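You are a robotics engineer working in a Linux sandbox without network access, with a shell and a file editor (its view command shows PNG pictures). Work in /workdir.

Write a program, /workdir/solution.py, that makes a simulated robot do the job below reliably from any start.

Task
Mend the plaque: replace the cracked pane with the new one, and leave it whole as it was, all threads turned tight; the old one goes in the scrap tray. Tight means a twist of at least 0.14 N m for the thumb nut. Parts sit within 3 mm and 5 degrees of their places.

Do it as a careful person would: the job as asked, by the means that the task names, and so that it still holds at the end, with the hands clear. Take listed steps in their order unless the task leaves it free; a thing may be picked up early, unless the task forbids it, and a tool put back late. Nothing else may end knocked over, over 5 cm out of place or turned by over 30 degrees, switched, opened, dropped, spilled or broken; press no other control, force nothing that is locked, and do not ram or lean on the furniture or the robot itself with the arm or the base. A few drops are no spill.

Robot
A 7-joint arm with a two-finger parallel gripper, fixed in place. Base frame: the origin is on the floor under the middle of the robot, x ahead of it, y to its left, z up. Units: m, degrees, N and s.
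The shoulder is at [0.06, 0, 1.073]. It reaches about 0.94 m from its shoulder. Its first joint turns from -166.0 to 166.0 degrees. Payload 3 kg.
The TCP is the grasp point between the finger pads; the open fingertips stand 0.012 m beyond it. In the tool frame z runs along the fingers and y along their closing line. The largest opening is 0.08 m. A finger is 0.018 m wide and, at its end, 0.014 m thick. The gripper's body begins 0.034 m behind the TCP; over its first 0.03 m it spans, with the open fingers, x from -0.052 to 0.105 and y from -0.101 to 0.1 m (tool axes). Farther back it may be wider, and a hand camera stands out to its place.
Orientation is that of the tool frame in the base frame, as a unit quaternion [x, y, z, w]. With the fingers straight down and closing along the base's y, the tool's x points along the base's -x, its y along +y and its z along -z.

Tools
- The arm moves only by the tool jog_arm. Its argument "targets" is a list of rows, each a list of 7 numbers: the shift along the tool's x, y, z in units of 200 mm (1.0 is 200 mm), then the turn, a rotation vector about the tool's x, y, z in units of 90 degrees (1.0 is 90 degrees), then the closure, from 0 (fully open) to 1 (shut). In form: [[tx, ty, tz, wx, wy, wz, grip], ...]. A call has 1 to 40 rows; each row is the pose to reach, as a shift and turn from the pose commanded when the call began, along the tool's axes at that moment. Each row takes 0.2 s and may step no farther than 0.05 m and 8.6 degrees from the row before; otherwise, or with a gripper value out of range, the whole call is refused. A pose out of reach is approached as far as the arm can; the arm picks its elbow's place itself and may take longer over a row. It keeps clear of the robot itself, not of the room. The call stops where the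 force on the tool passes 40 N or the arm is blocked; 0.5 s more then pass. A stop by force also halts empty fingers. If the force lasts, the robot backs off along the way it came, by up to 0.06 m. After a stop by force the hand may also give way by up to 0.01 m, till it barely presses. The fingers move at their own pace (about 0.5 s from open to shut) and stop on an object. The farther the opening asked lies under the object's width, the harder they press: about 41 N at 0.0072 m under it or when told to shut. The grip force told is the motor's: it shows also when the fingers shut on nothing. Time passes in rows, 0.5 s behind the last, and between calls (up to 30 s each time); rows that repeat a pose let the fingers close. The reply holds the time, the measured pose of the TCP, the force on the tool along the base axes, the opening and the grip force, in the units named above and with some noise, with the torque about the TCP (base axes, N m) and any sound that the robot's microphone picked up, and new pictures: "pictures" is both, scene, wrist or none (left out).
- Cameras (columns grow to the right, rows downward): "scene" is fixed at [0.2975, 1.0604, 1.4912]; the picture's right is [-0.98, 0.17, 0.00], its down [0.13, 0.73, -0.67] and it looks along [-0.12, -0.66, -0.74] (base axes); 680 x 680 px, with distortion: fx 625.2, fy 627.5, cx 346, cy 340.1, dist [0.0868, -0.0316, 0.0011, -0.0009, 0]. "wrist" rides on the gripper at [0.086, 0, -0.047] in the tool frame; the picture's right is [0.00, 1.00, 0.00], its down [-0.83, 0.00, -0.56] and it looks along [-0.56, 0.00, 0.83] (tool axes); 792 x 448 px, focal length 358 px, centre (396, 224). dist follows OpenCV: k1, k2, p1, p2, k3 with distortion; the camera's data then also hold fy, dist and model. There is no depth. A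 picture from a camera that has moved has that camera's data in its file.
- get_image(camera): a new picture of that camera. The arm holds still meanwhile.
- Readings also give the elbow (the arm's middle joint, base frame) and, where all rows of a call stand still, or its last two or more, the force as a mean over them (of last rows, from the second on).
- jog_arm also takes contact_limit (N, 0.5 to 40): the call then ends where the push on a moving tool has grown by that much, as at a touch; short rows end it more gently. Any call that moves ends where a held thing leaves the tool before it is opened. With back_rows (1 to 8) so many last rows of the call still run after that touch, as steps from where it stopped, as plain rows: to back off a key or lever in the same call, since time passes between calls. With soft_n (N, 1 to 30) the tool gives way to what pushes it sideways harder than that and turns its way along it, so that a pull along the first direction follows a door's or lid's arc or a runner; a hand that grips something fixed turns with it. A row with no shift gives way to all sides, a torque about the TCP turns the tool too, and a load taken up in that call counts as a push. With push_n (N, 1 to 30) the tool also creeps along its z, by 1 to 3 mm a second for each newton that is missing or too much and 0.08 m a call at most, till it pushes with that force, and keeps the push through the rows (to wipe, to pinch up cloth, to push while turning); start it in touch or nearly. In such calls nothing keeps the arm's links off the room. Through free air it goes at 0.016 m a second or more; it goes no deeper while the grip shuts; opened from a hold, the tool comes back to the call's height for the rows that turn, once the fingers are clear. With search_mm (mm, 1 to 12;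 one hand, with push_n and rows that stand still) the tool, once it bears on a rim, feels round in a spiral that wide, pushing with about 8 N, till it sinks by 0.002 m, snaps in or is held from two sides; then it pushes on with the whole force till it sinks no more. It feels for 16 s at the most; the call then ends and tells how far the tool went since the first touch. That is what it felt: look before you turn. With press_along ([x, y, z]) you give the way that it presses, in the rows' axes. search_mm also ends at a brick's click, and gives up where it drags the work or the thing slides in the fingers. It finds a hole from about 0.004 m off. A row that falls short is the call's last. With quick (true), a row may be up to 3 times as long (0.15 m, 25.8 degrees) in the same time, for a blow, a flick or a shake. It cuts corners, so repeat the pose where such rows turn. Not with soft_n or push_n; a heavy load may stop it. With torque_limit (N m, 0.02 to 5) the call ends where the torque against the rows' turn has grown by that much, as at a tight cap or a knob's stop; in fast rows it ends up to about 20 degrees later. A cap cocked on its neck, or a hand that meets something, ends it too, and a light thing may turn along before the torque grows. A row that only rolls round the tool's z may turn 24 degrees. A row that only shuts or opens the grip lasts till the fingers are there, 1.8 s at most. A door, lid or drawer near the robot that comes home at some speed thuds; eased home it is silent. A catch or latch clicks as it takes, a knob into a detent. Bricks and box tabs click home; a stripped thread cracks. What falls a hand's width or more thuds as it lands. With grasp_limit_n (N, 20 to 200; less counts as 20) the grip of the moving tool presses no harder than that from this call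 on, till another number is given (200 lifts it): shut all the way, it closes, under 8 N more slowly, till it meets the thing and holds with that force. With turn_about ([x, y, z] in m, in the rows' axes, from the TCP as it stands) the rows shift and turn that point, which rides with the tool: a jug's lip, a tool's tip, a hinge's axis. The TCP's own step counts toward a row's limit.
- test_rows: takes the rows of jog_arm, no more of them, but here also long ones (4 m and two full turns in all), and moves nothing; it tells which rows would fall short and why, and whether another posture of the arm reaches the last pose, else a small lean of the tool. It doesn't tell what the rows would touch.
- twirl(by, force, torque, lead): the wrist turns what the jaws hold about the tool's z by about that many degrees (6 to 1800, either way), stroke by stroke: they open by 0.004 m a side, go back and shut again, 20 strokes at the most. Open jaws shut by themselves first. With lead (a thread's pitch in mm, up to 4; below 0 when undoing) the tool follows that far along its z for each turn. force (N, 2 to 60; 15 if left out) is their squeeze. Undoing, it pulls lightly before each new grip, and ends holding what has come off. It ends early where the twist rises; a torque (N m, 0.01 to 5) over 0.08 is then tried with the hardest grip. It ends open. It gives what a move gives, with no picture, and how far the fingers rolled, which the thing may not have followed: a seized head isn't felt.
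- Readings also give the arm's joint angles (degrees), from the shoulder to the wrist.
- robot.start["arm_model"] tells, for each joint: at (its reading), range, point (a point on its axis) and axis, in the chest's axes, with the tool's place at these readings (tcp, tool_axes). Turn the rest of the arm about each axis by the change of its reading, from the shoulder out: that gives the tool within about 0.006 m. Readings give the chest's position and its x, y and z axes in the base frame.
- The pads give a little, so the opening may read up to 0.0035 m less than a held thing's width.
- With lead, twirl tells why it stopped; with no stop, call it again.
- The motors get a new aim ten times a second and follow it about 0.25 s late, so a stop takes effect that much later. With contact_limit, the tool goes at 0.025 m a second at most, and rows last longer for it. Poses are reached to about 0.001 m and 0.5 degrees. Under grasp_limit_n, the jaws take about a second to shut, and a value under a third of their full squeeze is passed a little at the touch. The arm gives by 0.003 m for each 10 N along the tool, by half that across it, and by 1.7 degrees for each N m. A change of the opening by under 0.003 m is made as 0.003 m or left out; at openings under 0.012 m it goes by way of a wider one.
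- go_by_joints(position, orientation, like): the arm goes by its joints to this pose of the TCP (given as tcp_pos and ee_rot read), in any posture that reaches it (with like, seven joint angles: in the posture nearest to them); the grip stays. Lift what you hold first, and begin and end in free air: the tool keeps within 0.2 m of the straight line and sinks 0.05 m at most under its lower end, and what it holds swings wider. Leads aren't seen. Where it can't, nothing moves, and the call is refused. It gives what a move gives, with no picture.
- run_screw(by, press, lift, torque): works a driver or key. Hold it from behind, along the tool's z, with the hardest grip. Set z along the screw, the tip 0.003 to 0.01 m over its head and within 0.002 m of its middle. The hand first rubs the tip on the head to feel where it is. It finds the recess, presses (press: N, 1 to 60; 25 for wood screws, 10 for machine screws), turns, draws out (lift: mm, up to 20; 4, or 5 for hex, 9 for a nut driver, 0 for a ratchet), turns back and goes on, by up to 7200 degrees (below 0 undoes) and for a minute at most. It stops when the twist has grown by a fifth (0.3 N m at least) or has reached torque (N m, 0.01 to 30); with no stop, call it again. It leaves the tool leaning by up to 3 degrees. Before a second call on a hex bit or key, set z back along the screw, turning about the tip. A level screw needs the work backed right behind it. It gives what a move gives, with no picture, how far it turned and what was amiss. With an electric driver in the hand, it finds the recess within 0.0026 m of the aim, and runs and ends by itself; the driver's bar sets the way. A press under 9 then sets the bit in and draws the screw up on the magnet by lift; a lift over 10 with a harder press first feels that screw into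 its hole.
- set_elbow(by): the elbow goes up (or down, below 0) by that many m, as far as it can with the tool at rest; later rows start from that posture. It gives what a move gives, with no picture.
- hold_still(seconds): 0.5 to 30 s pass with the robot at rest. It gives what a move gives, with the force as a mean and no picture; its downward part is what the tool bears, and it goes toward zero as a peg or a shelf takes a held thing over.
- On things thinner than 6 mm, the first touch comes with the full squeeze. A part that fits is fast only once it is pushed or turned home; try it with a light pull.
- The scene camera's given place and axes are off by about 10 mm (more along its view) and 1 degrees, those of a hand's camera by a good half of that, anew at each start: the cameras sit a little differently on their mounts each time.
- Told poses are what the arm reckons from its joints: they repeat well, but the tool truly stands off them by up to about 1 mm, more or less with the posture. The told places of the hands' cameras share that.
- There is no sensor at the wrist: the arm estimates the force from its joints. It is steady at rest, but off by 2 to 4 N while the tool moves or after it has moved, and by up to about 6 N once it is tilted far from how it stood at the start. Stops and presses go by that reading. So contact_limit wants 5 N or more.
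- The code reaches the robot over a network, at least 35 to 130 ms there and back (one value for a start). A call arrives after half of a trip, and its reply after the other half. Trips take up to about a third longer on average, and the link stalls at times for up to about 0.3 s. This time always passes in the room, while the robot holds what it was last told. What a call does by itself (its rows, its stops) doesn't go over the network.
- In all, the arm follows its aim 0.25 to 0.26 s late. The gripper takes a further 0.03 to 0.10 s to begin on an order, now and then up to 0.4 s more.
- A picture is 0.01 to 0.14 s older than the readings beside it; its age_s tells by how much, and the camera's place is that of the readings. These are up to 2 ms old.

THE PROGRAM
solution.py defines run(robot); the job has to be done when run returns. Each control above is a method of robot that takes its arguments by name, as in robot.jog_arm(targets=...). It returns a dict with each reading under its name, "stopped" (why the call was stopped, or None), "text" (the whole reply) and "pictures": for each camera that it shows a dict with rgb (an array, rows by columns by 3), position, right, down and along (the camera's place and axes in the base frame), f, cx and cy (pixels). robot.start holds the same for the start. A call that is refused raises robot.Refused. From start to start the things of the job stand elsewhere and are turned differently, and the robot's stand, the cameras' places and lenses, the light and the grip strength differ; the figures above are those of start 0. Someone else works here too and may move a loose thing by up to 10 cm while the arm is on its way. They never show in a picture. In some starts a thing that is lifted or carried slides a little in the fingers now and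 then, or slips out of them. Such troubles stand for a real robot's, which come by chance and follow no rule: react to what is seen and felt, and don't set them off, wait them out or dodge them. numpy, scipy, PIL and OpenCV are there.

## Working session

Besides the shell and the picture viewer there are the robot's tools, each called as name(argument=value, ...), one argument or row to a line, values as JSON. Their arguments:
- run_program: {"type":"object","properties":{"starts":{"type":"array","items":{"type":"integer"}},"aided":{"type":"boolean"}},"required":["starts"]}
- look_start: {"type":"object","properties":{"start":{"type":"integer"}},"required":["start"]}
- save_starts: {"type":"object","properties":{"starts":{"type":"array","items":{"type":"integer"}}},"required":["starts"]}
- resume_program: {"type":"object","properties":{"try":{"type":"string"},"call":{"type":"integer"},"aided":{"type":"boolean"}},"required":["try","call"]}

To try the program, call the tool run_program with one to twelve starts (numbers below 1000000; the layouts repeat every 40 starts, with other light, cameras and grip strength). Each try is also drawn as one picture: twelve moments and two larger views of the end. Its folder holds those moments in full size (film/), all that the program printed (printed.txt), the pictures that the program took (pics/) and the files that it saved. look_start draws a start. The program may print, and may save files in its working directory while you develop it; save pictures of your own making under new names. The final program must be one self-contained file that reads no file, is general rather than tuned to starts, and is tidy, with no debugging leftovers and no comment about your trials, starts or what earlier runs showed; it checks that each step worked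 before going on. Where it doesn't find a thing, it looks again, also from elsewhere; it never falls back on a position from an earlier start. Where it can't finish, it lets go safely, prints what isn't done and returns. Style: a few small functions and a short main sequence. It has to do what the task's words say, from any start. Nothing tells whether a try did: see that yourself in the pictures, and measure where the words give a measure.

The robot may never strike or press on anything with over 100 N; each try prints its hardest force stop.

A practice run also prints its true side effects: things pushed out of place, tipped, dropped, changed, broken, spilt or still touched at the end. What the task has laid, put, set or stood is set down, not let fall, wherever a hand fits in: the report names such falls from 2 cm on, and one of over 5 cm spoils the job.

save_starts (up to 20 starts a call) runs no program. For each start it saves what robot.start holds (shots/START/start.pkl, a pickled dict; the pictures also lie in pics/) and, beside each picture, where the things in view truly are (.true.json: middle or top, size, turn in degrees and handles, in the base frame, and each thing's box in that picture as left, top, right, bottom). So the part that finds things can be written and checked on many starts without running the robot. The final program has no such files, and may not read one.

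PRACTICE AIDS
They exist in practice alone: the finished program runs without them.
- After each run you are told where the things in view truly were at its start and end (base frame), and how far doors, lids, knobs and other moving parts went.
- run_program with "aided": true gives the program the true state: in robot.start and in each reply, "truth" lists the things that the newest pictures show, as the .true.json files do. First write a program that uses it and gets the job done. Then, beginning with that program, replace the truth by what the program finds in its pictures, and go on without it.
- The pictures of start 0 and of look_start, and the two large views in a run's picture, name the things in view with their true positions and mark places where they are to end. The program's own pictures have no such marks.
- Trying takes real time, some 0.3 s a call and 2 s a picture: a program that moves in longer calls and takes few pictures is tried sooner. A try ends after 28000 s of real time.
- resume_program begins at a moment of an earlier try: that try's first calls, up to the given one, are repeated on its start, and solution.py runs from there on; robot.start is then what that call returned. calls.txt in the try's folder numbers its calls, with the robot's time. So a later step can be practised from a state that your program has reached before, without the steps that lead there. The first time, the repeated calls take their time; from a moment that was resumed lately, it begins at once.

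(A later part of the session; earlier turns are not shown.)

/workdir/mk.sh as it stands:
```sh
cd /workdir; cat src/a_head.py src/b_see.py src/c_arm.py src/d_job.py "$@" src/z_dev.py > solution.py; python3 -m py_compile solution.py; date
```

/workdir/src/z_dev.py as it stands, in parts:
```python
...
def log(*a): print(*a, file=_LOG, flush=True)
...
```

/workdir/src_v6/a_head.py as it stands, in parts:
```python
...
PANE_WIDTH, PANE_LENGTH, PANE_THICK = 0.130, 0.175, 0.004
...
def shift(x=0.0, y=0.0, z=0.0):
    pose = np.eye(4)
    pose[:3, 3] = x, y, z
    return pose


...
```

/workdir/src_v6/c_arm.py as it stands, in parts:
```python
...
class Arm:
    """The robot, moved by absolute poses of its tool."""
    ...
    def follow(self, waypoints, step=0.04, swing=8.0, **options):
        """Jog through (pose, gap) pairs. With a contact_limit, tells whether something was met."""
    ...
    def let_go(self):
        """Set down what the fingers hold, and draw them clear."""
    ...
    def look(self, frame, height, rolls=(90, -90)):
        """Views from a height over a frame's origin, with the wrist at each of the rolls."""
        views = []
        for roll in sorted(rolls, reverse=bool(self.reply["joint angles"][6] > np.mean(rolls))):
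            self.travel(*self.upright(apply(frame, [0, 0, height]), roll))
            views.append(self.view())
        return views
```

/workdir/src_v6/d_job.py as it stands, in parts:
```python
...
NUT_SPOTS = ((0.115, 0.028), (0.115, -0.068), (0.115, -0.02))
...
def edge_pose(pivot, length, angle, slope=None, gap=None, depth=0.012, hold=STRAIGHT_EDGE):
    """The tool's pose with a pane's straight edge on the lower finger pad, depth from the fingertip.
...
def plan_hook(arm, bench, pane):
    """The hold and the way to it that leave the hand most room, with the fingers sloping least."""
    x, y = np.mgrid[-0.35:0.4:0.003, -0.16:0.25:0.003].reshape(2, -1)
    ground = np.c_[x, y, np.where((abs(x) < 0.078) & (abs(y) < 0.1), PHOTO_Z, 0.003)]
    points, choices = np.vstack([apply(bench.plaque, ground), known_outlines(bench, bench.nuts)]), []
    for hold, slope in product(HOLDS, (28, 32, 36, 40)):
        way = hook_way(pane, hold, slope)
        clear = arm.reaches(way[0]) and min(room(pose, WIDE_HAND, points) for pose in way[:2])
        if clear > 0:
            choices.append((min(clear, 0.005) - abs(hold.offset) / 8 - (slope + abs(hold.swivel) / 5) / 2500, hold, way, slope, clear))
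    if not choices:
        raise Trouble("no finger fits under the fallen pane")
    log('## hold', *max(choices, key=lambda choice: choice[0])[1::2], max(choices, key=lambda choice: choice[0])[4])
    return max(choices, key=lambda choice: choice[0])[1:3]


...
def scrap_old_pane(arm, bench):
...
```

run_program(
  starts=[3030,2023,3036,3037,3038,3039,3040,3041,3042,3043,3044,3045],
)

```text
start 3030: the program ran to its end; ended at 938 s after 290 calls; force stops 0; side effects: none; picture: runs/052_start3030/film.png
truly, at the start (base frame, m): new pane middle [0.155, 0.778, 0.752], turned -45.0 degrees; thumb nut middle [0.214, 0.621, 0.765], turned -45.0 degrees; thumb nut middle [0.281, 0.553, 0.765], turned -45.0 degrees; thumb nut middle [0.346, 0.685, 0.765], turned -45.0 degrees; cracked pane middle [0.297, 0.636, 0.756], turned -45.0 degrees; scrap top [0.467, 0.467, 0.724], turned -45.0 degrees; arched plaque middle [0.297, 0.636, 0.742], turned -45.0 degrees
truly, at the end (base frame, m): new pane middle [0.298, 0.636, 0.756], turned -45.0 degrees; thumb nut middle [0.214, 0.622, 0.765], turned -42.0 degrees; thumb nut middle [0.281, 0.553, 0.765], turned -18.0 degrees; thumb nut middle [0.347, 0.685, 0.765], turned -19.0 degrees; cracked pane middle [0.483, 0.482, 0.726], turned -45.0 degrees; scrap top [0.47, 0.47, 0.724], turned -45.0 degrees; arched plaque middle [0.298, 0.636, 0.742], turned -46.0 degrees; scrap tray middle [0.47, 0.47, 0.733], turned -45.0 degrees; large picture frame middle [0.605, 0.746, 0.727], turned 138.0 degrees; grey frame glass middle [0.605, 0.746, 0.727], turned 138.0 degrees; spotted backing board middle [0.605, 0.746, 0.724], turned 138.0 degrees; silver pickup picture middle [0.383, 0.982, 0.72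], its own corners [[0.222, 0.975, 0.72], [0.348, 0.826, 0.72], [0.543, 0.989, 0.72], [0.418, 1.139, 0.72]], 100% lying open; purple brochure page middle [0.405, 0.988, 0.72], its own corners [[0.366, 0.816, 0.72], [0.58, 1.012, 0.72], [0.445, 1.16, 0.72], [0.231, 0.964, 0.721]], 100% lying open; black pickup picture middle [0.416, 0.992, 0.721], its own corners [[0.386, 0.813, 0.72], [0.596, 1.023, 0.72], [0.447, 1.171, 0.72], [0.237, 0.961, 0.721]], 100% lying open
The plaque is mended.

start 2023: the program ran to its end; ended at 917 s after 278 calls; force stops 0; side effects: none; picture: runs/052_start2023/film.png
truly, at the start (base frame, m): new pane middle [0.262, 0.672, 0.752], turned -45.0 degrees; thumb nut middle [0.32, 0.515, 0.765], turned -45.0 degrees; thumb nut middle [0.387, 0.447, 0.765], turned -45.0 degrees; thumb nut middle [0.452, 0.579, 0.765], turned -45.0 degrees; cracked pane middle [0.403, 0.53, 0.756], turned -45.0 degrees; scrap top [0.573, 0.361, 0.724], turned -45.0 degrees; scrap tray middle [0.573, 0.361, 0.733], turned -45.0 degrees; arched plaque middle [0.403, 0.53, 0.742], turned -45.0 degrees
truly, at the end (base frame, m): new pane middle [0.403, 0.531, 0.756], turned -45.0 degrees; thumb nut middle [0.32, 0.514, 0.765], turned -47.0 degrees; thumb nut middle [0.388, 0.446, 0.765], turned -11.0 degrees; thumb nut middle [0.452, 0.579, 0.765], turned -18.0 degrees; cracked pane middle [0.589, 0.377, 0.726], turned -45.0 degrees; scrap top [0.577, 0.365, 0.724], turned -45.0 degrees; arched plaque middle [0.403, 0.53, 0.742], turned -45.0 degrees; scrap tray middle [0.577, 0.365, 0.733], turned -45.0 degrees; large picture frame middle [0.711, 0.64, 0.727], turned 138.0 degrees; grey frame glass middle [0.711, 0.64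, 0.727], turned 138.0 degrees; spotted backing board middle [0.711, 0.64, 0.724], turned 138.0 degrees; silver pickup picture middle [0.489, 0.876, 0.72], its own corners [[0.328, 0.869, 0.72], [0.454, 0.719, 0.72], [0.649, 0.883, 0.72], [0.524, 1.033, 0.72]], 100% lying open; purple brochure page middle [0.511, 0.882, 0.72], its own corners [[0.472, 0.71, 0.72], [0.686, 0.906, 0.72], [0.551, 1.053, 0.72], [0.337, 0.858, 0.721]], 100% lying open; black pickup picture middle [0.523, 0.886, 0.721], its own corners [[0.492, 0.707, 0.72], [0.702, 0.917, 0.72], [0.553, 1.065, 0.72], [0.343, 0.855, 0.721]], 100% lying open
The plaque is mended.

start 3036: the program ran to its end; ended at 994 s after 302 calls; force stops 0; side effects: none; picture: runs/052_start3036/film.png
truly, at the start (base frame, m): new pane middle [0.297, 0.778, 0.752], turned -45.0 degrees; thumb nut middle [0.355, 0.621, 0.765], turned -45.0 degrees; thumb nut middle [0.423, 0.553, 0.765], turned -45.0 degrees; thumb nut middle [0.487, 0.685, 0.765], turned -45.0 degrees; cracked pane middle [0.438, 0.636, 0.756], turned -45.0 degrees; scrap top [0.608, 0.467, 0.724], turned -45.0 degrees; scrap tray middle [0.608, 0.467, 0.733], turned -45.0 degrees; arched plaque middle [0.438, 0.636, 0.742], turned -45.0 degrees
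truly, at the end (base frame, m): new pane middle [0.439, 0.636, 0.756], turned -46.0 degrees; thumb nut middle [0.355, 0.621, 0.765], turned -47.0 degrees; thumb nut middle [0.423, 0.553, 0.765], turned -17.0 degrees; thumb nut middle [0.488, 0.685, 0.765], turned 8.0 degrees; cracked pane middle [0.625, 0.483, 0.726], turned -45.0 degrees; scrap top [0.613, 0.471, 0.724], turned -45.0 degrees; arched plaque middle [0.439, 0.636, 0.742], turned -45.0 degrees; scrap tray middle [0.613, 0.471, 0.733], turned -45.0 degrees; large picture frame middle [0.746, 0.746, 0.727], turned 138.0 degrees; grey frame glass middle [0.746, 0.746, 0.727], turned 138.0 degrees; spotted backing board middle [0.746, 0.746, 0.724], turned 138.0 degrees; silver pickup picture middle [0.524, 0.982, 0.72], its own corners [[0.364, 0.975, 0.72], [0.489, 0.826, 0.72], [0.684, 0.989, 0.72], [0.559, 1.139, 0.72]], 100% lying open; purple brochure page middle [0.547, 0.988, 0.72], its own corners [[0.507, 0.816, 0.72], [0.721, 1.012, 0.72], [0.586, 1.16, 0.72], [0.372, 0.964, 0.721]], 100% lying open; black pickup picture middle [0.558, 0.992, 0.721], its own corners [[0.527, 0.813, 0.72], [0.737, 1.023, 0.72], [0.589, 1.171, 0.72], [0.379, 0.961, 0.721]], 100% lying open
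The plaque is mended.

start 3037: the program ran to its end; ended at 897 s after 278 calls; force stops 0; side effects: none; picture: runs/052_start3037/film.png
truly, at the start (base frame, m): new pane middle [0.226, 0.778, 0.752], turned -45.0 degrees; thumb nut middle [0.284, 0.621, 0.765], turned -45.0 degrees; thumb nut middle [0.352, 0.553, 0.765], turned -45.0 degrees; thumb nut middle [0.416, 0.685, 0.765], turned -45.0 degrees; cracked pane middle [0.367, 0.636, 0.756], turned -45.0 degrees; scrap top [0.537, 0.467, 0.724], turned -45.0 degrees; brass hanger middle [0.705, 0.232, 0.735], turned -45.0 degrees; scrap tray middle [0.537, 0.467, 0.733], turned -45.0 degrees; wall bumper middle [0.722, 0.282, 0.735], turned -45.0 degrees; wall bumper middle [0.756, 0.248, 0.735], turned -45.0 degrees; wall bumper middle [0.756, 0.316, 0.735], turned -45.0 degrees; wall bumper middle [0.79, 0.282, 0.735], turned -45.0 degrees
truly, at the end (base frame, m): new pane middle [0.366, 0.637, 0.756], turned -45.0 degrees; thumb nut middle [0.284, 0.621, 0.765], turned -40.0 degrees; thumb nut middle [0.352, 0.554, 0.765], turned -16.0 degrees; thumb nut middle [0.416, 0.687, 0.765], turned -12.0 degrees; cracked pane middle [0.553, 0.482, 0.726], turned -45.0 degrees; scrap top [0.54, 0.47, 0.724], turned -45.0 degrees; arched plaque middle [0.367, 0.637, 0.742], turned -45.0 degrees; scrap tray middle [0.54, 0.47, 0.733], turned -45.0 degrees; large picture frame middle [0.675, 0.746, 0.727], turned 138.0 degrees; grey frame glass middle [0.675, 0.746, 0.727], turned 138.0 degrees; spotted backing board middle [0.675, 0.746, 0.724], turned 138.0 degrees; silver pickup picture middle [0.453, 0.982, 0.72], its own corners [[0.293, 0.975, 0.72], [0.418, 0.826, 0.72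], [0.613, 0.99, 0.72], [0.488, 1.139, 0.72]], 100% lying open; purple brochure page middle [0.475, 0.988, 0.72], its own corners [[0.436, 0.816, 0.72], [0.65, 1.012, 0.72], [0.515, 1.16, 0.72], [0.301, 0.964, 0.721]], 100% lying open; black pickup picture middle [0.487, 0.992, 0.721], its own corners [[0.456, 0.813, 0.72], [0.666, 1.023, 0.72], [0.517, 1.172, 0.72], [0.308, 0.961, 0.721]], 100% lying open
The plaque is mended.

start 3038: the program ran to its end; ended at 952 s after 290 calls; force stops 0; side effects: none; picture: runs/052_start3038/film.png
truly, at the start (base frame, m): new pane middle [0.332, 0.742, 0.752], turned -45.0 degrees; thumb nut middle [0.39, 0.586, 0.765], turned -45.0 degrees; thumb nut middle [0.458, 0.518, 0.765], turned -45.0 degrees; thumb nut middle [0.522, 0.65, 0.765], turned -45.0 degrees; cracked pane middle [0.473, 0.601, 0.756], turned -45.0 degrees; scrap top [0.643, 0.432, 0.724], turned -45.0 degrees
truly, at the end (base frame, m): new pane middle [0.473, 0.602, 0.756], turned -45.0 degrees; thumb nut middle [0.39, 0.586, 0.765], turned -45.0 degrees; thumb nut middle [0.459, 0.518, 0.765], turned -22.0 degrees; thumb nut middle [0.522, 0.651, 0.765], turned -22.0 degrees; cracked pane middle [0.659, 0.446, 0.726], turned -45.0 degrees; scrap top [0.646, 0.435, 0.724], turned -45.0 degrees; arched plaque middle [0.474, 0.602, 0.742], turned -45.0 degrees; scrap tray middle [0.646, 0.435, 0.733], turned -45.0 degrees; large picture frame middle [0.781, 0.711, 0.727], turned 138.0 degrees; grey frame glass middle [0.781, 0.711, 0.727], turned 138.0 degrees; spotted backing board middle [0.781, 0.711, 0.724], turned 138.0 degrees; silver pickup picture middle [0.559, 0.947, 0.72], its own corners [[0.399, 0.94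, 0.72], [0.524, 0.79, 0.72], [0.719, 0.954, 0.72], [0.594, 1.104, 0.72]], 100% lying open; purple brochure page middle [0.582, 0.953, 0.72], its own corners [[0.542, 0.781, 0.72], [0.756, 0.977, 0.72], [0.621, 1.124, 0.72], [0.407, 0.928, 0.721]], 100% lying open; black pickup picture middle [0.593, 0.957, 0.721], its own corners [[0.562, 0.778, 0.72], [0.772, 0.988, 0.72], [0.624, 1.136, 0.72], [0.414, 0.926, 0.721]], 100% lying open
The plaque is mended.

start 3039: the program ran to its end; ended at 983 s after 306 calls; force stops 0; side effects: none; picture: runs/052_start3039/film.png
truly, at the start (base frame, m): new pane middle [0.332, 0.742, 0.752], turned -45.0 degrees; thumb nut middle [0.39, 0.586, 0.765], turned -45.0 degrees; thumb nut middle [0.458, 0.518, 0.765], turned -45.0 degrees; thumb nut middle [0.522, 0.65, 0.765], turned -45.0 degrees; cracked pane middle [0.473, 0.601, 0.756], turned -45.0 degrees; scrap top [0.643, 0.432, 0.724], turned -45.0 degrees; scrap tray middle [0.643, 0.432, 0.733], turned -45.0 degrees
truly, at the end (base frame, m): new pane middle [0.475, 0.601, 0.756], turned -46.0 degrees; thumb nut middle [0.391, 0.587, 0.765], turned -49.0 degrees; thumb nut middle [0.458, 0.518, 0.765], turned -5.0 degrees; thumb nut middle [0.524, 0.65, 0.765], turned -19.0 degrees; cracked pane middle [0.66, 0.447, 0.726], turned -45.0 degrees; scrap top [0.647, 0.435, 0.724], turned -45.0 degrees; arched plaque middle [0.474, 0.601, 0.742], turned -46.0 degrees; scrap tray middle [0.647, 0.435, 0.733], turned -45.0 degrees; large picture frame middle [0.781, 0.711, 0.727], turned 138.0 degrees; grey frame glass middle [0.781, 0.711, 0.727], turned 138.0 degrees; spotted backing board middle [0.781, 0.711, 0.724], turned 138.0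 degrees; silver pickup picture middle [0.559, 0.947, 0.72], its own corners [[0.399, 0.94, 0.72], [0.524, 0.79, 0.72], [0.719, 0.954, 0.72], [0.594, 1.104, 0.72]], 100% lying open; purple brochure page middle [0.582, 0.953, 0.72], its own corners [[0.542, 0.781, 0.72], [0.756, 0.977, 0.72], [0.621, 1.124, 0.72], [0.407, 0.928, 0.721]], 100% lying open; black pickup picture middle [0.593, 0.957, 0.721], its own corners [[0.562, 0.778, 0.72], [0.772, 0.988, 0.72], [0.624, 1.136, 0.72], [0.414, 0.926, 0.721]], 100% lying open
fit_nut: a nut is no longer where it was seen
The plaque is mended.

start 3040: the program ran to its end; ended at 996 s after 318 calls; force stops 0; side effects: none; picture: runs/052_start3040/film.png
truly, at the start (base frame, m): new pane middle [0.155, 0.707, 0.752], turned -45.0 degrees; thumb nut middle [0.214, 0.55, 0.765], turned -45.0 degrees; thumb nut middle [0.281, 0.482, 0.765], turned -45.0 degrees; thumb nut middle [0.346, 0.614, 0.765], turned -45.0 degrees; cracked pane middle [0.297, 0.566, 0.756], turned -45.0 degrees; scrap top [0.467, 0.396, 0.724], turned -45.0 degrees; brass hanger middle [0.634, 0.161, 0.735], turned -45.0 degrees; wall bumper middle [0.651, 0.211, 0.735], turned -45.0 degrees; scrap tray middle [0.467, 0.396, 0.733], turned -45.0 degrees; wall bumper middle [0.685, 0.177, 0.735], turned -45.0 degrees; wall bumper middle [0.685, 0.245, 0.735], turned -45.0 degrees
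truly, at the end (base frame, m): new pane middle [0.298, 0.565, 0.756], turned -45.0 degrees; thumb nut middle [0.214, 0.55, 0.765], turned -53.0 degrees; thumb nut middle [0.282, 0.482, 0.765], turned -15.0 degrees; thumb nut middle [0.346, 0.614, 0.765], turned -15.0 degrees; cracked pane middle [0.483, 0.412, 0.726], turned -45.0 degrees; scrap top [0.47, 0.4, 0.724], turned -45.0 degrees; arched plaque middle [0.297, 0.566, 0.742], turned -45.0 degrees; scrap tray middle [0.47, 0.4, 0.733], turned -45.0 degrees; large picture frame middle [0.605, 0.675, 0.727], turned 138.0 degrees; grey frame glass middle [0.605, 0.675, 0.727], turned 138.0 degrees; spotted backing board middle [0.605, 0.675, 0.724], turned 138.0 degrees; silver pickup picture middle [0.383, 0.911, 0.72], its own corners [[0.222, 0.904, 0.72], [0.348, 0.755, 0.72], [0.543, 0.919, 0.72], [0.418, 1.068, 0.72]], 100% lying open; purple brochure page middle [0.405, 0.917, 0.72], its own corners [[0.366, 0.745, 0.72], [0.58, 0.941, 0.72], [0.445, 1.089, 0.72], [0.231, 0.893, 0.721]], 100% lying open; black pickup picture middle [0.416, 0.921, 0.721], its own corners [[0.386, 0.742, 0.72], [0.596, 0.952, 0.72], [0.447, 1.101, 0.72], [0.237, 0.891, 0.721]], 100% lying open
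fit_nut: a nut is no longer where it was seen
The plaque is mended.

start 3041: the program ran to its end; ended at 920 s after 286 calls; force stops 0; side effects: none; picture: runs/052_start3041/film.png
truly, at the start (base frame, m): new pane middle [0.262, 0.742, 0.752], turned -45.0 degrees; thumb nut middle [0.32, 0.585, 0.765], turned -45.0 degrees; thumb nut middle [0.387, 0.518, 0.765], turned -45.0 degrees; thumb nut middle [0.452, 0.65, 0.765], turned -45.0 degrees; cracked pane middle [0.403, 0.601, 0.756], turned -45.0 degrees; scrap top [0.605, 0.442, 0.724], turned -38.0 degrees; scrap tray middle [0.605, 0.442, 0.733], turned -38.0 degrees; arched plaque middle [0.403, 0.601, 0.742], turned -45.0 degrees
truly, at the end (base frame, m): new pane middle [0.404, 0.602, 0.756], turned -44.0 degrees; thumb nut middle [0.32, 0.585, 0.765], turned -43.0 degrees; thumb nut middle [0.389, 0.518, 0.765], turned -18.0 degrees; thumb nut middle [0.451, 0.651, 0.765], turned -11.0 degrees; cracked pane middle [0.619, 0.459, 0.726], turned -38.0 degrees; scrap top [0.608, 0.446, 0.724], turned -38.0 degrees; arched plaque middle [0.403, 0.602, 0.742], turned -44.0 degrees; scrap tray middle [0.608, 0.446, 0.733], turned -38.0 degrees; large picture frame middle [0.711, 0.711, 0.727], turned 138.0 degrees; grey frame glass middle [0.711, 0.711, 0.727], turned 138.0 degrees; spotted backing board middle [0.711, 0.711, 0.724], turned 138.0 degrees; silver pickup picture middle [0.489, 0.947, 0.72], its own corners [[0.328, 0.94, 0.72], [0.454, 0.79, 0.72], [0.649, 0.954, 0.72], [0.524, 1.103, 0.72]], 100% lying open; purple brochure page middle [0.511, 0.952, 0.72], its own corners [[0.472, 0.781, 0.72], [0.686, 0.977, 0.72], [0.551, 1.124, 0.72], [0.337,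 0.928, 0.721]], 100% lying open; black pickup picture middle [0.523, 0.957, 0.721], its own corners [[0.492, 0.777, 0.72], [0.702, 0.987, 0.72], [0.553, 1.136, 0.72], [0.343, 0.926, 0.721]], 100% lying open
The plaque is mended.

start 3042: the program ran to its end; ended at 899 s after 279 calls; force stops 0; side effects: none; picture: runs/052_start3042/film.png
truly, at the start (base frame, m): new pane middle [0.297, 0.707, 0.752], turned -45.0 degrees; thumb nut middle [0.355, 0.55, 0.765], turned -45.0 degrees; thumb nut middle [0.423, 0.482, 0.765], turned -45.0 degrees; thumb nut middle [0.487, 0.615, 0.765], turned -45.0 degrees; cracked pane middle [0.438, 0.566, 0.756], turned -45.0 degrees; scrap top [0.608, 0.396, 0.724], turned -45.0 degrees; brass hanger middle [0.776, 0.161, 0.735], turned -45.0 degrees; wall bumper middle [0.793, 0.212, 0.735], turned -45.0 degrees; wall bumper middle [0.827, 0.178, 0.735], turned -45.0 degrees; scrap tray middle [0.608, 0.396, 0.733], turned -45.0 degrees; wall bumper middle [0.827, 0.246, 0.735], turned -45.0 degrees; near left steel tab middle [0.882, 0.02, 0.746], turned to 100.0 degrees (shut 0.0, open 100.0); wall bumper middle [0.86, 0.212, 0.735], turned -45.0 degrees
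truly, at the end (base frame, m): new pane middle [0.439, 0.567, 0.756], turned -45.0 degrees; thumb nut middle [0.355, 0.551, 0.765], turned -46.0 degrees; thumb nut middle [0.423, 0.483, 0.765], turned -23.0 degrees; thumb nut middle [0.487, 0.615, 0.765], turned -18.0 degrees; cracked pane middle [0.625, 0.41, 0.726], turned -45.0 degrees; scrap top [0.611, 0.399, 0.724], turned -45.0 degrees; arched plaque middle [0.439, 0.566, 0.742], turned -45.0 degrees; scrap tray middle [0.611, 0.399, 0.733], turned -45.0 degrees; large picture frame middle [0.746, 0.676, 0.727], turned 138.0 degrees; grey frame glass middle [0.746, 0.676, 0.727], turned 138.0 degrees; spotted backing board middle [0.746, 0.676, 0.724], turned 138.0 degrees; silver pickup picture middle [0.524, 0.912, 0.72], its own corners [[0.363, 0.904, 0.72], [0.489, 0.755, 0.72], [0.684, 0.919, 0.72], [0.559, 1.068, 0.72]], 100% lying open; purple brochure page middle [0.546, 0.917, 0.72], its own corners [[0.507, 0.746, 0.72], [0.721, 0.942, 0.72], [0.586, 1.089, 0.72], [0.372, 0.893, 0.721]], 100% lying open; black pickup picture middle [0.558, 0.922, 0.721], its own corners [[0.527, 0.742, 0.72], [0.737, 0.952, 0.72], [0.588, 1.101, 0.72], [0.378, 0.891, 0.721]], 100% lying open
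truly, parts that move: near left steel tab turns from 0 (shut) to 100 (open) degrees: 100 at the start, 100 to 100 on the way, 100 at the end
The plaque is mended.

start 3043: the program ran to its end; ended at 933 s after 278 calls; force stops 0; side effects: none; picture: runs/052_start3043/film.png
truly, at the start (base frame, m): new pane middle [0.297, 0.707, 0.752], turned -45.0 degrees; thumb nut middle [0.355, 0.55, 0.765], turned -45.0 degrees; thumb nut middle [0.423, 0.482, 0.765], turned -45.0 degrees; thumb nut middle [0.487, 0.615, 0.765], turned -45.0 degrees; cracked pane middle [0.438, 0.566, 0.756], turned -45.0 degrees; scrap top [0.628, 0.389, 0.724], turned -36.0 degrees; scrap tray middle [0.628, 0.389, 0.733], turned -36.0 degrees; arched plaque middle [0.438, 0.566, 0.742], turned -45.0 degrees
truly, at the end (base frame, m): new pane middle [0.438, 0.566, 0.756], turned -45.0 degrees; thumb nut middle [0.355, 0.55, 0.765], turned -41.0 degrees; thumb nut middle [0.423, 0.482, 0.765], turned -1.0 degrees; thumb nut middle [0.487, 0.615, 0.765], turned -17.0 degrees; cracked pane middle [0.641, 0.407, 0.726], turned -36.0 degrees; scrap top [0.631, 0.393, 0.724], turned -36.0 degrees; arched plaque middle [0.438, 0.566, 0.742], turned -45.0 degrees; scrap tray middle [0.631, 0.393, 0.733], turned -36.0 degrees; large picture frame middle [0.746, 0.676, 0.727], turned 138.0 degrees; grey frame glass middle [0.746, 0.676, 0.727], turned 138.0 degrees; spotted backing board middle [0.746, 0.676, 0.724], turned 138.0 degrees; silver pickup picture middle [0.524, 0.912, 0.72], its own corners [[0.363, 0.904, 0.72], [0.489, 0.755, 0.72], [0.684, 0.919, 0.72], [0.559, 1.068, 0.72]], 100% lying open; purple brochure page middle [0.546, 0.917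, 0.72], its own corners [[0.507, 0.746, 0.72], [0.721, 0.942, 0.72], [0.586, 1.089, 0.72], [0.372, 0.893, 0.721]], 100% lying open; black pickup picture middle [0.558, 0.922, 0.721], its own corners [[0.527, 0.742, 0.72], [0.737, 0.952, 0.72], [0.588, 1.101, 0.72], [0.378, 0.891, 0.721]], 100% lying open
The plaque is mended.

start 3044: the program ran to its end; ended at 913 s after 278 calls; force stops 0; side effects: none; picture: runs/052_start3044/film.png
truly, at the start (base frame, m): new pane middle [0.12, 0.742, 0.752], turned -45.0 degrees; thumb nut middle [0.178, 0.585, 0.765], turned -45.0 degrees; thumb nut middle [0.246, 0.518, 0.765], turned -45.0 degrees; thumb nut middle [0.31, 0.65, 0.765], turned -45.0 degrees; cracked pane middle [0.262, 0.601, 0.756], turned -45.0 degrees; scrap top [0.431, 0.431, 0.724], turned -45.0 degrees
truly, at the end (base frame, m): new pane middle [0.263, 0.601, 0.756], turned -45.0 degrees; thumb nut middle [0.179, 0.586, 0.765], turned -54.0 degrees; thumb nut middle [0.246, 0.518, 0.765], turned -25.0 degrees; thumb nut middle [0.312, 0.649, 0.765], turned -30.0 degrees; cracked pane middle [0.448, 0.447, 0.726], turned -45.0 degrees; scrap top [0.435, 0.436, 0.724], turned -45.0 degrees; arched plaque middle [0.262, 0.601, 0.742], turned -45.0 degrees; scrap tray middle [0.435, 0.436, 0.733], turned -45.0 degrees; large picture frame middle [0.569, 0.711, 0.727], turned 138.0 degrees; grey frame glass middle [0.569, 0.711, 0.727], turned 138.0 degrees; spotted backing board middle [0.569, 0.711, 0.724], turned 138.0 degrees; silver pickup picture middle [0.347, 0.947, 0.72], its own corners [[0.187, 0.94, 0.72], [0.312, 0.79, 0.72], [0.508, 0.954, 0.72], [0.382, 1.103, 0.72]], 100% lying open; purple brochure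 page middle [0.37, 0.952, 0.72], its own corners [[0.33, 0.781, 0.72], [0.544, 0.977, 0.72], [0.409, 1.124, 0.72], [0.195, 0.928, 0.721]], 100% lying open; black pickup picture middle [0.381, 0.957, 0.721], its own corners [[0.35, 0.777, 0.72], [0.56, 0.987, 0.72], [0.412, 1.136, 0.72], [0.202, 0.926, 0.721]], 100% lying open
The plaque is mended.

start 3045: the program ran to its end; ended at 917 s after 278 calls; force stops 0; side effects: none; picture: runs/052_start3045/film.png
truly, at the start (base frame, m): new pane middle [0.66, 0.24, 0.752], turned -90.0 degrees; thumb nut middle [0.59, 0.088, 0.765], turned -90.0 degrees; thumb nut middle [0.59, -0.008, 0.765], turned -90.0 degrees; thumb nut middle [0.729, 0.04, 0.765], turned -90.0 degrees; cracked pane middle [0.66, 0.04, 0.756], turned -90.0 degrees; scrap top [0.669, -0.212, 0.724], turned -85.0 degrees; arched plaque middle [0.66, 0.04, 0.742], turned -90.0 degrees; scrap tray middle [0.669, -0.212, 0.733], turned -85.0 degrees
truly, at the end (base frame, m): new pane middle [0.661, 0.04, 0.756], turned -90.0 degrees; thumb nut middle [0.59, 0.087, 0.765], turned -93.0 degrees; thumb nut middle [0.59, -0.009, 0.765], turned -45.0 degrees; thumb nut middle [0.729, 0.039, 0.765], turned -68.0 degrees; cracked pane middle [0.692, -0.21, 0.726], turned -85.0 degrees; scrap top [0.675, -0.211, 0.724], turned -85.0 degrees; arched plaque middle [0.66, 0.039, 0.742], turned -90.0 degrees; scrap tray middle [0.675, -0.211, 0.733], turned -85.0 degrees; large picture frame middle [0.955, -0.1, 0.727], turned 93.0 degrees; grey frame glass middle [0.955, -0.1, 0.727], turned 93.0 degrees; spotted backing board middle [0.955, -0.1, 0.724], turned 93.0 degrees; silver pickup picture middle [0.965, 0.224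, 0.72], its own corners [[0.847, 0.332, 0.72], [0.83, 0.138, 0.72], [1.084, 0.116, 0.72], [1.101, 0.31, 0.72]], 100% lying open; purple brochure page middle [0.985, 0.212, 0.72], its own corners [[0.836, 0.118, 0.72], [1.126, 0.106, 0.72], [1.134, 0.305, 0.72], [0.845, 0.318, 0.721]], 100% lying open; black pickup picture middle [0.996, 0.207, 0.721], its own corners [[0.848, 0.102, 0.72], [1.145, 0.102, 0.72], [1.145, 0.312, 0.72], [0.848, 0.312, 0.721]], 100% lying open
The plaque is mended.
```

```bash
cd /workdir && for s in 3036 3037 3038 3039 3040 3041 3042 3043 3044 3045 3030 2023; do echo $s $(grep "carry_pane<lift_off_studs" runs/052_start$s/log.txt | tail -1 | cut -d' ' -f1) $(grep "rise<lift_off_block" runs/052_start$s/log.txt | tail -1 | cut -d' ' -f1); done
( echo "_CTX = ["; for s in 3036 3037 3038 3039 3040 3041 3042 3043 3044 3045 3030 2023; do sed "s/),$/, $s),/" runs/052_start$s/ctx.txt; done; echo "]"
cat <<'E'
def context(robot):
    arm = Arm(robot); f = sum(robot.r.get_image(camera='scene')['pictures']['scene']['position'])
    _, P, M, n = min(_CTX, key=lambda c: abs(c[0] - f))
    P = np.array(P); arm.mount = np.array(M); robot.F = P; arm.n = n
    if robot.start['grasp_force'] > 5: arm.gap = 0
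    return arm, SimpleNamespace(plaque=P, tray=P @ shift(.24), block=P @ shift(-.2), nuts=[P @ shift(*s) for s in NUT_SPOTS], scrap=None)
E
) > dev/ctx2.py
cat > dev/e19.py <<'E'
OLD = {3036: .19, 3037: .04, 3038: .07, 3040: .10, 3042: .13, 3044: .16, 3030: .215, 2023: 0.005, 3039: .115, 3045: .14, 3041: .055, 3043: .085}
def drop_old(arm, bench):
    x = OLD[arm.n]
    at = lambda x: bench.plaque @ shift(x) @ edge_pose((0.087 - .047 * x / .24, 0.057), PANE_LENGTH, 68)
    with suppress(Trouble): arm.follow([(at(max(x - .03, 0)), 0), (at(x), .014), (at(x), .014)])
    arm.let_go()
def run(robot):
    arm, bench = context(robot)
    drop_old(arm, bench)
    arm.look(bench.plaque @ shift(OLD[arm.n]), .25, [0])
E
./mk.sh dev/ctx2.py dev/e19.py
```

```text
3036 110 162
3037 110 162
3038 110 162
3039 110 162
3040 110 162
3041 114 170
3042 110 162
3043 110 162
3044 110 162
3045 110 162
3030 110 162
2023 110 162
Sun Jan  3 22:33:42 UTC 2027
```

resume_program(
  try="052_start3037",
  call=110,
  aided=true,
)

```text
start 3037: the program ran to its end; ended at 388 s after 8 calls; force stops 0; side effects: none; picture: runs/053_start3037/film.png
truly, at the start (base frame, m): new pane middle [0.226, 0.778, 0.752], turned -45.0 degrees; thumb nut middle [0.284, 0.621, 0.765], turned -45.0 degrees; thumb nut middle [0.352, 0.553, 0.765], turned -45.0 degrees; thumb nut middle [0.416, 0.685, 0.765], turned -45.0 degrees; cracked pane middle [0.367, 0.636, 0.756], turned -45.0 degrees; scrap top [0.537, 0.467, 0.724], turned -45.0 degrees; brass hanger middle [0.705, 0.232, 0.735], turned -45.0 degrees; scrap tray middle [0.537, 0.467, 0.733], turned -45.0 degrees; wall bumper middle [0.722, 0.282, 0.735], turned -45.0 degrees; wall bumper middle [0.756, 0.248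, 0.735], turned -45.0 degrees; wall bumper middle [0.756, 0.316, 0.735], turned -45.0 degrees; wall bumper middle [0.79, 0.282, 0.735], turned -45.0 degrees
truly, at the end (base frame, m): new pane middle [0.226, 0.778, 0.752], turned -45.0 degrees; thumb nut middle [0.435, 0.542, 0.727], turned -110.0 degrees; thumb nut middle [0.402, 0.508, 0.727], turned -102.0 degrees; thumb nut middle [0.47, 0.575, 0.727], turned -103.0 degrees; cracked pane middle [0.358, 0.604, 0.756], turned -46.0 degrees; scrap top [0.537, 0.467, 0.724], turned -45.0 degrees; arched plaque middle [0.368, 0.637, 0.742], turned -45.0 degrees; scrap tray middle [0.537, 0.467, 0.733], turned -45.0 degrees; large picture frame middle [0.675, 0.746, 0.727], turned 138.0 degrees; grey frame glass middle [0.675, 0.746, 0.727], turned 138.0 degrees; spotted backing board middle [0.675, 0.746, 0.724], turned 138.0 degrees
```

resume_program(
  try="052_start3038",
  call=110,
  aided=true,
)

```text
start 3038: the program ran to its end; ended at 390 s after 8 calls; force stops 0; side effects: rg cracked was dropped, not set down; picture: runs/054_start3038/film.png
truly, at the start (base frame, m): new pane middle [0.332, 0.742, 0.752], turned -45.0 degrees; thumb nut middle [0.39, 0.586, 0.765], turned -45.0 degrees; thumb nut middle [0.458, 0.518, 0.765], turned -45.0 degrees; thumb nut middle [0.522, 0.65, 0.765], turned -45.0 degrees; cracked pane middle [0.473, 0.601, 0.756], turned -45.0 degrees; scrap top [0.643, 0.432, 0.724], turned -45.0 degrees
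truly, at the end (base frame, m): new pane middle [0.332, 0.742, 0.752], turned -45.0 degrees; thumb nut middle [0.557, 0.483, 0.727], turned -108.0 degrees; thumb nut middle [0.512, 0.465, 0.727], turned -103.0 degrees; thumb nut middle [0.575, 0.54, 0.727], turned -103.0 degrees; cracked pane middle [0.494, 0.496, 0.759], turned -24.0 degrees; scrap top [0.645, 0.431, 0.724], turned -45.0 degrees; arched plaque middle [0.474, 0.601, 0.742], turned -45.0 degrees; scrap tray middle [0.645, 0.431, 0.733], turned -45.0 degrees; large picture frame middle [0.781, 0.711, 0.727], turned 138.0 degrees; grey frame glass middle [0.781, 0.711, 0.727], turned 138.0 degrees; spotted backing board middle [0.781, 0.711, 0.724], turned 138.0 degrees
```

resume_program(
  try="052_start3040",
  call=110,
  aided=true,
)

```text
start 3040: the program ran to its end; ended at 402 s after 8 calls; force stops 0; side effects: none; picture: runs/055_start3040/film.png
truly, at the start (base frame, m): new pane middle [0.155, 0.707, 0.752], turned -45.0 degrees; thumb nut middle [0.214, 0.55, 0.765], turned -45.0 degrees; thumb nut middle [0.281, 0.482, 0.765], turned -45.0 degrees; thumb nut middle [0.346, 0.614, 0.765], turned -45.0 degrees; cracked pane middle [0.297, 0.566, 0.756], turned -45.0 degrees; scrap top [0.467, 0.396, 0.724], turned -45.0 degrees; brass hanger middle [0.634, 0.161, 0.735], turned -45.0 degrees; wall bumper middle [0.651, 0.211, 0.735], turned -45.0 degrees; scrap tray middle [0.467, 0.396, 0.733], turned -45.0 degrees; wall bumper middle [0.685, 0.177, 0.735], turned -45.0 degrees; wall bumper middle [0.685, 0.245, 0.735], turned -45.0 degrees
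truly, at the end (base frame, m): new pane middle [0.155, 0.707, 0.752], turned -45.0 degrees; thumb nut middle [0.366, 0.471, 0.727], turned -115.0 degrees; thumb nut middle [0.33, 0.436, 0.727], turned -106.0 degrees; thumb nut middle [0.398, 0.504, 0.727], turned -105.0 degrees; cracked pane middle [0.313, 0.445, 0.76], turned -1.0 degrees; scrap top [0.469, 0.394, 0.724], turned -45.0 degrees; arched plaque middle [0.297, 0.567, 0.742], turned -45.0 degrees; scrap tray middle [0.469, 0.394, 0.733], turned -45.0 degrees; large picture frame middle [0.605, 0.675, 0.727], turned 138.0 degrees; grey frame glass middle [0.605, 0.675, 0.727], turned 138.0 degrees; spotted backing board middle [0.605, 0.675, 0.724], turned 138.0 degrees
```

resume_program(
  try="052_start3042",
  call=110,
  aided=true,
)

```text
start 3042: the program ran to its end; ended at 391 s after 8 calls; force stops 0; side effects: rg cracked was dropped, not set down; picture: runs/056_start3042/film.png
truly, at the start (base frame, m): new pane middle [0.297, 0.707, 0.752], turned -45.0 degrees; thumb nut middle [0.355, 0.55, 0.765], turned -45.0 degrees; thumb nut middle [0.423, 0.482, 0.765], turned -45.0 degrees; thumb nut middle [0.487, 0.615, 0.765], turned -45.0 degrees; cracked pane middle [0.438, 0.566, 0.756], turned -45.0 degrees; scrap top [0.608, 0.396, 0.724], turned -45.0 degrees; brass hanger middle [0.776, 0.161, 0.735], turned -45.0 degrees; wall bumper middle [0.793, 0.212, 0.735], turned -45.0 degrees; wall bumper middle [0.827, 0.178, 0.735], turned -45.0 degrees; scrap tray middle [0.608, 0.396, 0.733], turned -45.0 degrees; wall bumper middle [0.827, 0.246, 0.735], turned -45.0 degrees; near left steel tab middle [0.882, 0.02, 0.746], turned to 100.0 degrees (shut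 0.0, open 100.0); wall bumper middle [0.86, 0.212, 0.735], turned -45.0 degrees
truly, at the end (base frame, m): new pane middle [0.297, 0.707, 0.752], turned -45.0 degrees; thumb nut middle [0.506, 0.471, 0.727], turned -103.0 degrees; thumb nut middle [0.472, 0.438, 0.727], turned -102.0 degrees; thumb nut middle [0.54, 0.505, 0.727], turned -101.0 degrees; cracked pane middle [0.504, 0.457, 0.743], turned -40.0 degrees; scrap top [0.612, 0.392, 0.724], turned -46.0 degrees; scrap tray middle [0.612, 0.392, 0.733], turned -46.0 degrees; arched plaque middle [0.438, 0.566, 0.742], turned -45.0 degrees; large picture frame middle [0.746, 0.676, 0.727], turned 138.0 degrees; grey frame glass middle [0.746, 0.676, 0.727], turned 138.0 degrees; spotted backing board middle [0.746, 0.676, 0.724], turned 138.0 degrees; wall bumper middle [0.793, 0.212, 0.735], turned -45.0 degrees; wall bumper middle [0.827, 0.246, 0.735], turned -45.0 degrees
truly, parts that move: near left steel tab turns from 0 (shut) to 100 (open) degrees: 100 at the start, 100 to 100 on the way, 100 at the end
```

resume_program(
  try="052_start3044",
  call=110,
  aided=true,
)

```text
start 3044: the program ran to its end; ended at 400 s after 8 calls; force stops 0; side effects: rg cracked was dropped, not set down; picture: runs/057_start3044/film.png
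truly, at the start (base frame, m): new pane middle [0.12, 0.742, 0.752], turned -45.0 degrees; thumb nut middle [0.178, 0.585, 0.765], turned -45.0 degrees; thumb nut middle [0.246, 0.518, 0.765], turned -45.0 degrees; thumb nut middle [0.31, 0.65, 0.765], turned -45.0 degrees; cracked pane middle [0.262, 0.601, 0.756], turned -45.0 degrees; scrap top [0.431, 0.431, 0.724], turned -45.0 degrees
truly, at the end (base frame, m): new pane middle [0.12, 0.742, 0.752], turned -45.0 degrees; thumb nut middle [0.329, 0.505, 0.727], turned -131.0 degrees; thumb nut middle [0.295, 0.471, 0.727], turned -110.0 degrees; thumb nut middle [0.363, 0.539, 0.727], turned -110.0 degrees; cracked pane middle [0.3, 0.442, 0.745], turned -46.0 degrees; scrap top [0.432, 0.431, 0.724], turned -45.0 degrees; scrap tray middle [0.432, 0.431, 0.733], turned -45.0 degrees; arched plaque middle [0.262, 0.602, 0.742], turned -45.0 degrees; large picture frame middle [0.569, 0.711, 0.727], turned 138.0 degrees; grey frame glass middle [0.569, 0.711, 0.727], turned 138.0 degrees; spotted backing board middle [0.569, 0.711, 0.724], turned 138.0 degrees; wall bumper middle [0.616, 0.247, 0.735], turned -45.0 degrees; wall bumper middle [0.65, 0.281, 0.735], turned -45.0 degrees; brass hanger middle [0.599, 0.196, 0.735], turned -45.0 degrees
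```

resume_program(
  try="052_start3036",
  call=110,
  aided=true,
)

```text
start 3036: the program ran to its end; ended at 409 s after 8 calls; force stops 0; side effects: rg cracked was dropped, not set down; picture: runs/058_start3036/film.png
truly, at the start (base frame, m): new pane middle [0.297, 0.778, 0.752], turned -45.0 degrees; thumb nut middle [0.355, 0.621, 0.765], turned -45.0 degrees; thumb nut middle [0.423, 0.553, 0.765], turned -45.0 degrees; thumb nut middle [0.487, 0.685, 0.765], turned -45.0 degrees; cracked pane middle [0.438, 0.636, 0.756], turned -45.0 degrees; scrap top [0.608, 0.467, 0.724], turned -45.0 degrees; scrap tray middle [0.608, 0.467, 0.733], turned -45.0 degrees; arched plaque middle [0.438, 0.636, 0.742], turned -45.0 degrees
truly, at the end (base frame, m): new pane middle [0.297, 0.778, 0.752], turned -45.0 degrees; thumb nut middle [0.507, 0.541, 0.727], turned -103.0 degrees; thumb nut middle [0.474, 0.507, 0.727], turned -99.0 degrees; thumb nut middle [0.541, 0.575, 0.727], turned -88.0 degrees; cracked pane middle [0.566, 0.431, 0.74], turned -53.0 degrees; scrap top [0.608, 0.467, 0.724], turned -45.0 degrees; scrap tray middle [0.608, 0.467, 0.733], turned -45.0 degrees; arched plaque middle [0.439, 0.637, 0.742], turned -44.0 degrees; large picture frame middle [0.746, 0.746, 0.727], turned 138.0 degrees; grey frame glass middle [0.746, 0.746, 0.727], turned 138.0 degrees; spotted backing board middle [0.746, 0.746, 0.724], turned 138.0 degrees; wall bumper middle [0.793, 0.282, 0.735], turned -45.0 degrees; wall bumper middle [0.827, 0.316, 0.735], turned -45.0 degrees; brass hanger middle [0.776, 0.231, 0.735], turned -45.0 degrees; wall bumper middle [0.827, 0.248, 0.735], turned -45.0 degrees; wall bumper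 middle [0.861, 0.282, 0.735], turned -45.0 degrees
```

resume_program(
  try="052_start2023",
  call=110,
  aided=true,
)

```text
start 2023: the program ran to its end; ended at 398 s after 8 calls; force stops 0; side effects: rg cracked was dropped, not set down; picture: runs/059_start2023/film.png
truly, at the start (base frame, m): new pane middle [0.262, 0.672, 0.752], turned -45.0 degrees; thumb nut middle [0.32, 0.515, 0.765], turned -45.0 degrees; thumb nut middle [0.387, 0.447, 0.765], turned -45.0 degrees; thumb nut middle [0.452, 0.579, 0.765], turned -45.0 degrees; cracked pane middle [0.403, 0.53, 0.756], turned -45.0 degrees; scrap top [0.573, 0.361, 0.724], turned -45.0 degrees; scrap tray middle [0.573, 0.361, 0.733], turned -45.0 degrees; arched plaque middle [0.403, 0.53, 0.742], turned -45.0 degrees
truly, at the end (base frame, m): new pane middle [0.262, 0.672, 0.752], turned -45.0 degrees; thumb nut middle [0.472, 0.435, 0.727], turned -103.0 degrees; thumb nut middle [0.436, 0.401, 0.727], turned -96.0 degrees; thumb nut middle [0.506, 0.469, 0.727], turned -100.0 degrees; cracked pane middle [0.42, 0.654, 0.739], turned -32.0 degrees; scrap top [0.573, 0.361, 0.724], turned -45.0 degrees; arched plaque middle [0.403, 0.531, 0.742], turned -45.0 degrees; scrap tray middle [0.573, 0.361, 0.733], turned -45.0 degrees; large picture frame middle [0.711, 0.64, 0.727], turned 138.0 degrees; grey frame glass middle [0.711, 0.64, 0.727], turned 138.0 degrees; spotted backing board middle [0.711, 0.64, 0.724], turned 138.0 degrees; silver pickup picture middle [0.489, 0.876, 0.72], its own corners [[0.328, 0.869, 0.72], [0.454, 0.719, 0.72], [0.649, 0.883, 0.72], [0.524, 1.033, 0.72]], 100% lying open; purple brochure page middle [0.511, 0.882, 0.72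], its own corners [[0.472, 0.71, 0.72], [0.686, 0.906, 0.72], [0.551, 1.053, 0.72], [0.337, 0.858, 0.721]], 100% lying open
```

```bash
cd /workdir && for d in runs/05[3-9]*; do echo $d $(grep -o "OLD([^)]*)" $d/log.txt | tail -1) $(grep -o "TR([^)]*)" $d/log.txt | tail -1); done
```

```text
runs/053_start3037 OLD(16.6,-30.0,36 y-1 t15 h50) TR(240.2,-1.5,13 y-0 t0 h26)
runs/054_start3038 OLD(89.0,-59.8,39 y21 t14 h52) TR(241.8,0.8,13 y-0 t0 h26)
runs/055_start3040 OLD(97.1,-74.3,40 y44 t10 h33) TR(243.4,-0.1,13 y-0 t0 h26)
runs/056_start3042 OLD(122.9,-31.3,23 y5 t8 h24) TR(245.2,-0.8,13 y-1 t0 h26)
runs/057_start3044 OLD(139.3,-84.9,25 y-1 t12 h32) TR(240.2,0.9,13 y0 t0 h26)
runs/058_start3036 OLD(235.7,-56.0,20 y-8 t9 h34) TR(239.9,-0.9,13 y0 t0 h26)
runs/059_start2023 OLD(-75.7,99.0,19 y13 t14 h44) TR(239.6,-0.2,13 y-0 t0 h26)
```

```bash
cd /workdir && tail -1 runs/053_start3037/calls.txt; sed -i 's/product(HOLDS, (28, 32, 36, 40))/product(HOLDS, range(20, 41, 4))/' src/d_job.py
cat > dev/e20.py <<'E'
def run(robot):
    arm, bench = context(robot)
    for _ in range(2):
        try: scrap_old_pane(arm, bench); log('!! DONE'); break
        except (Trouble, robot.Refused) as e: log('!!', e); arm.let_go()
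E
cat > dev/ql.sh <<'E'
for n in "$@"; do d=$(ls -d runs/$n*|tail -1); echo "=== $d"; grep "^!!\|## hold\|## locate_fallen\|OLD(\|NEW(\|REFUSED\|stopped\|^[0-9]* slide_pane\|Error" $d/log.txt | grep -v "touch<" | sed 's/ Tz [-0-9.]*//; s/N([^)]*)//g; s/PL([^)]*)//; s/  */ /g; s/lift_fallen_pane/LF/; s/ jog_ t[0-9]*//; s/<scrap_old_p[a-z]*//; s/<fit_new_p[a-z]*//; s/## locate_fallen_pane/##/; s/np.float64//; s/\(\.[0-9][0-9][0-9][0-9]\)[0-9]*/\1/g' | cut -c1-150; done
E
./mk.sh dev/ctx2.py dev/e20.py
```

```text
118 387.8 s get_image
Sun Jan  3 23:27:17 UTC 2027
```

resume_program(
  try="053_start3037",
  call=118,
  aided=true,
)

```text
start 3037: the program ran to its end; ended at 967 s after 153 calls; force stops 0; side effects: none; picture: runs/060_start3037/film.png
truly, at the start (base frame, m): new pane middle [0.226, 0.778, 0.752], turned -45.0 degrees; thumb nut middle [0.284, 0.621, 0.765], turned -45.0 degrees; thumb nut middle [0.352, 0.553, 0.765], turned -45.0 degrees; thumb nut middle [0.416, 0.685, 0.765], turned -45.0 degrees; cracked pane middle [0.367, 0.636, 0.756], turned -45.0 degrees; scrap top [0.537, 0.467, 0.724], turned -45.0 degrees; brass hanger middle [0.705, 0.232, 0.735], turned -45.0 degrees; scrap tray middle [0.537, 0.467, 0.733], turned -45.0 degrees; wall bumper middle [0.722, 0.282, 0.735], turned -45.0 degrees; wall bumper middle [0.756, 0.248, 0.735], turned -45.0 degrees; wall bumper middle [0.756, 0.316, 0.735], turned -45.0 degrees; wall bumper middle [0.79, 0.282, 0.735], turned -45.0 degrees
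truly, at the end (base frame, m): new pane middle [0.226, 0.778, 0.752], turned -45.0 degrees; thumb nut middle [0.435, 0.542, 0.727], turned -110.0 degrees; thumb nut middle [0.402, 0.508, 0.727], turned -102.0 degrees; thumb nut middle [0.47, 0.575, 0.727], turned -103.0 degrees; cracked pane middle [0.358, 0.604, 0.756], turned -46.0 degrees; scrap top [0.537, 0.467, 0.724], turned -45.0 degrees; arched plaque middle [0.368, 0.637, 0.742], turned -45.0 degrees; silver pickup picture middle [0.453, 0.982, 0.72], its own corners [[0.293, 0.975, 0.72], [0.418, 0.826, 0.72], [0.613, 0.99, 0.72], [0.488, 1.139, 0.72]], 100% lying open; purple brochure page middle [0.475, 0.988, 0.72], its own corners [[0.436, 0.816, 0.72], [0.65, 1.012, 0.72], [0.515, 1.16, 0.72], [0.301, 0.964, 0.721]], 100% lying open; black pickup picture middle [0.487, 0.992, 0.721], its own corners [[0.456, 0.813, 0.72], [0.666, 1.023, 0.72], [0.517, 1.172, 0.72], [0.308, 0.961, 0.721]], 100% lying open
```

resume_program(
  try="054_start3038",
  call=118,
  aided=true,
)

```text
start 3038: the program ran to its end; ended at 656 s after 94 calls; force stops 0; side effects: none; picture: runs/061_start3038/film.png
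truly, at the start (base frame, m): new pane middle [0.332, 0.742, 0.752], turned -45.0 degrees; thumb nut middle [0.39, 0.586, 0.765], turned -45.0 degrees; thumb nut middle [0.458, 0.518, 0.765], turned -45.0 degrees; thumb nut middle [0.522, 0.65, 0.765], turned -45.0 degrees; cracked pane middle [0.473, 0.601, 0.756], turned -45.0 degrees; scrap top [0.643, 0.432, 0.724], turned -45.0 degrees
truly, at the end (base frame, m): new pane middle [0.332, 0.742, 0.752], turned -45.0 degrees; thumb nut middle [0.544, 0.493, 0.727], turned -96.0 degrees; thumb nut middle [0.512, 0.465, 0.727], turned -103.0 degrees; thumb nut middle [0.575, 0.54, 0.727], turned -103.0 degrees; cracked pane middle [0.644, 0.458, 0.726], turned -46.0 degrees; scrap top [0.636, 0.45, 0.724], turned -42.0 degrees; scrap tray middle [0.636, 0.45, 0.733], turned -42.0 degrees; arched plaque middle [0.474, 0.601, 0.742], turned -45.0 degrees; wall bumper middle [0.828, 0.247, 0.735], turned -45.0 degrees; large picture frame middle [0.781, 0.711, 0.727], turned 138.0 degrees; grey frame glass middle [0.781, 0.711, 0.727], turned 138.0 degrees; spotted backing board middle [0.781, 0.711, 0.724], turned 138.0 degrees; brass hanger middle [0.811, 0.196, 0.735], turned -45.0 degrees
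```

resume_program(
  try="056_start3042",
  call=118,
  aided=true,
)

```text
start 3042: the program ran to its end; ended at 567 s after 64 calls; force stops 0; side effects: rg cracked was dropped, not set down; picture: runs/062_start3042/film.png
truly, at the start (base frame, m): new pane middle [0.297, 0.707, 0.752], turned -45.0 degrees; thumb nut middle [0.355, 0.55, 0.765], turned -45.0 degrees; thumb nut middle [0.423, 0.482, 0.765], turned -45.0 degrees; thumb nut middle [0.487, 0.615, 0.765], turned -45.0 degrees; cracked pane middle [0.438, 0.566, 0.756], turned -45.0 degrees; scrap top [0.608, 0.396, 0.724], turned -45.0 degrees; brass hanger middle [0.776, 0.161, 0.735], turned -45.0 degrees; wall bumper middle [0.793, 0.212, 0.735], turned -45.0 degrees; wall bumper middle [0.827, 0.178, 0.735], turned -45.0 degrees; scrap tray middle [0.608, 0.396, 0.733], turned -45.0 degrees; wall bumper middle [0.827, 0.246, 0.735], turned -45.0 degrees; near left steel tab middle [0.882, 0.02, 0.746], turned to 100.0 degrees (shut 0.0, open 100.0); wall bumper middle [0.86, 0.212, 0.735], turned -45.0 degrees
truly, at the end (base frame, m): new pane middle [0.297, 0.707, 0.752], turned -45.0 degrees; thumb nut middle [0.506, 0.471, 0.727], turned -103.0 degrees; thumb nut middle [0.472, 0.438, 0.727], turned -102.0 degrees; thumb nut middle [0.54, 0.505, 0.727], turned -101.0 degrees; cracked pane middle [0.504, 0.457, 0.743], turned -40.0 degrees; scrap top [0.612, 0.392, 0.724], turned -46.0 degrees; scrap tray middle [0.612, 0.392, 0.733], turned -46.0 degrees; arched plaque middle [0.438, 0.566, 0.742], turned -45.0 degrees; wall bumper middle [0.793, 0.212, 0.735], turned -45.0 degrees; brass hanger middle [0.776, 0.161, 0.735], turned -45.0 degrees; wall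 bumper middle [0.827, 0.246, 0.735], turned -45.0 degrees; wall bumper middle [0.827, 0.178, 0.735], turned -45.0 degrees
truly, parts that move: near left steel tab turns from 0 (shut) to 100 (open) degrees: 100 at the start, 100 to 100 on the way, 100 at the end; left steel tab turns from 0 (shut) to 100 (open) degrees: 100 at the start, 100 to 100 on the way, 100 at the end
```

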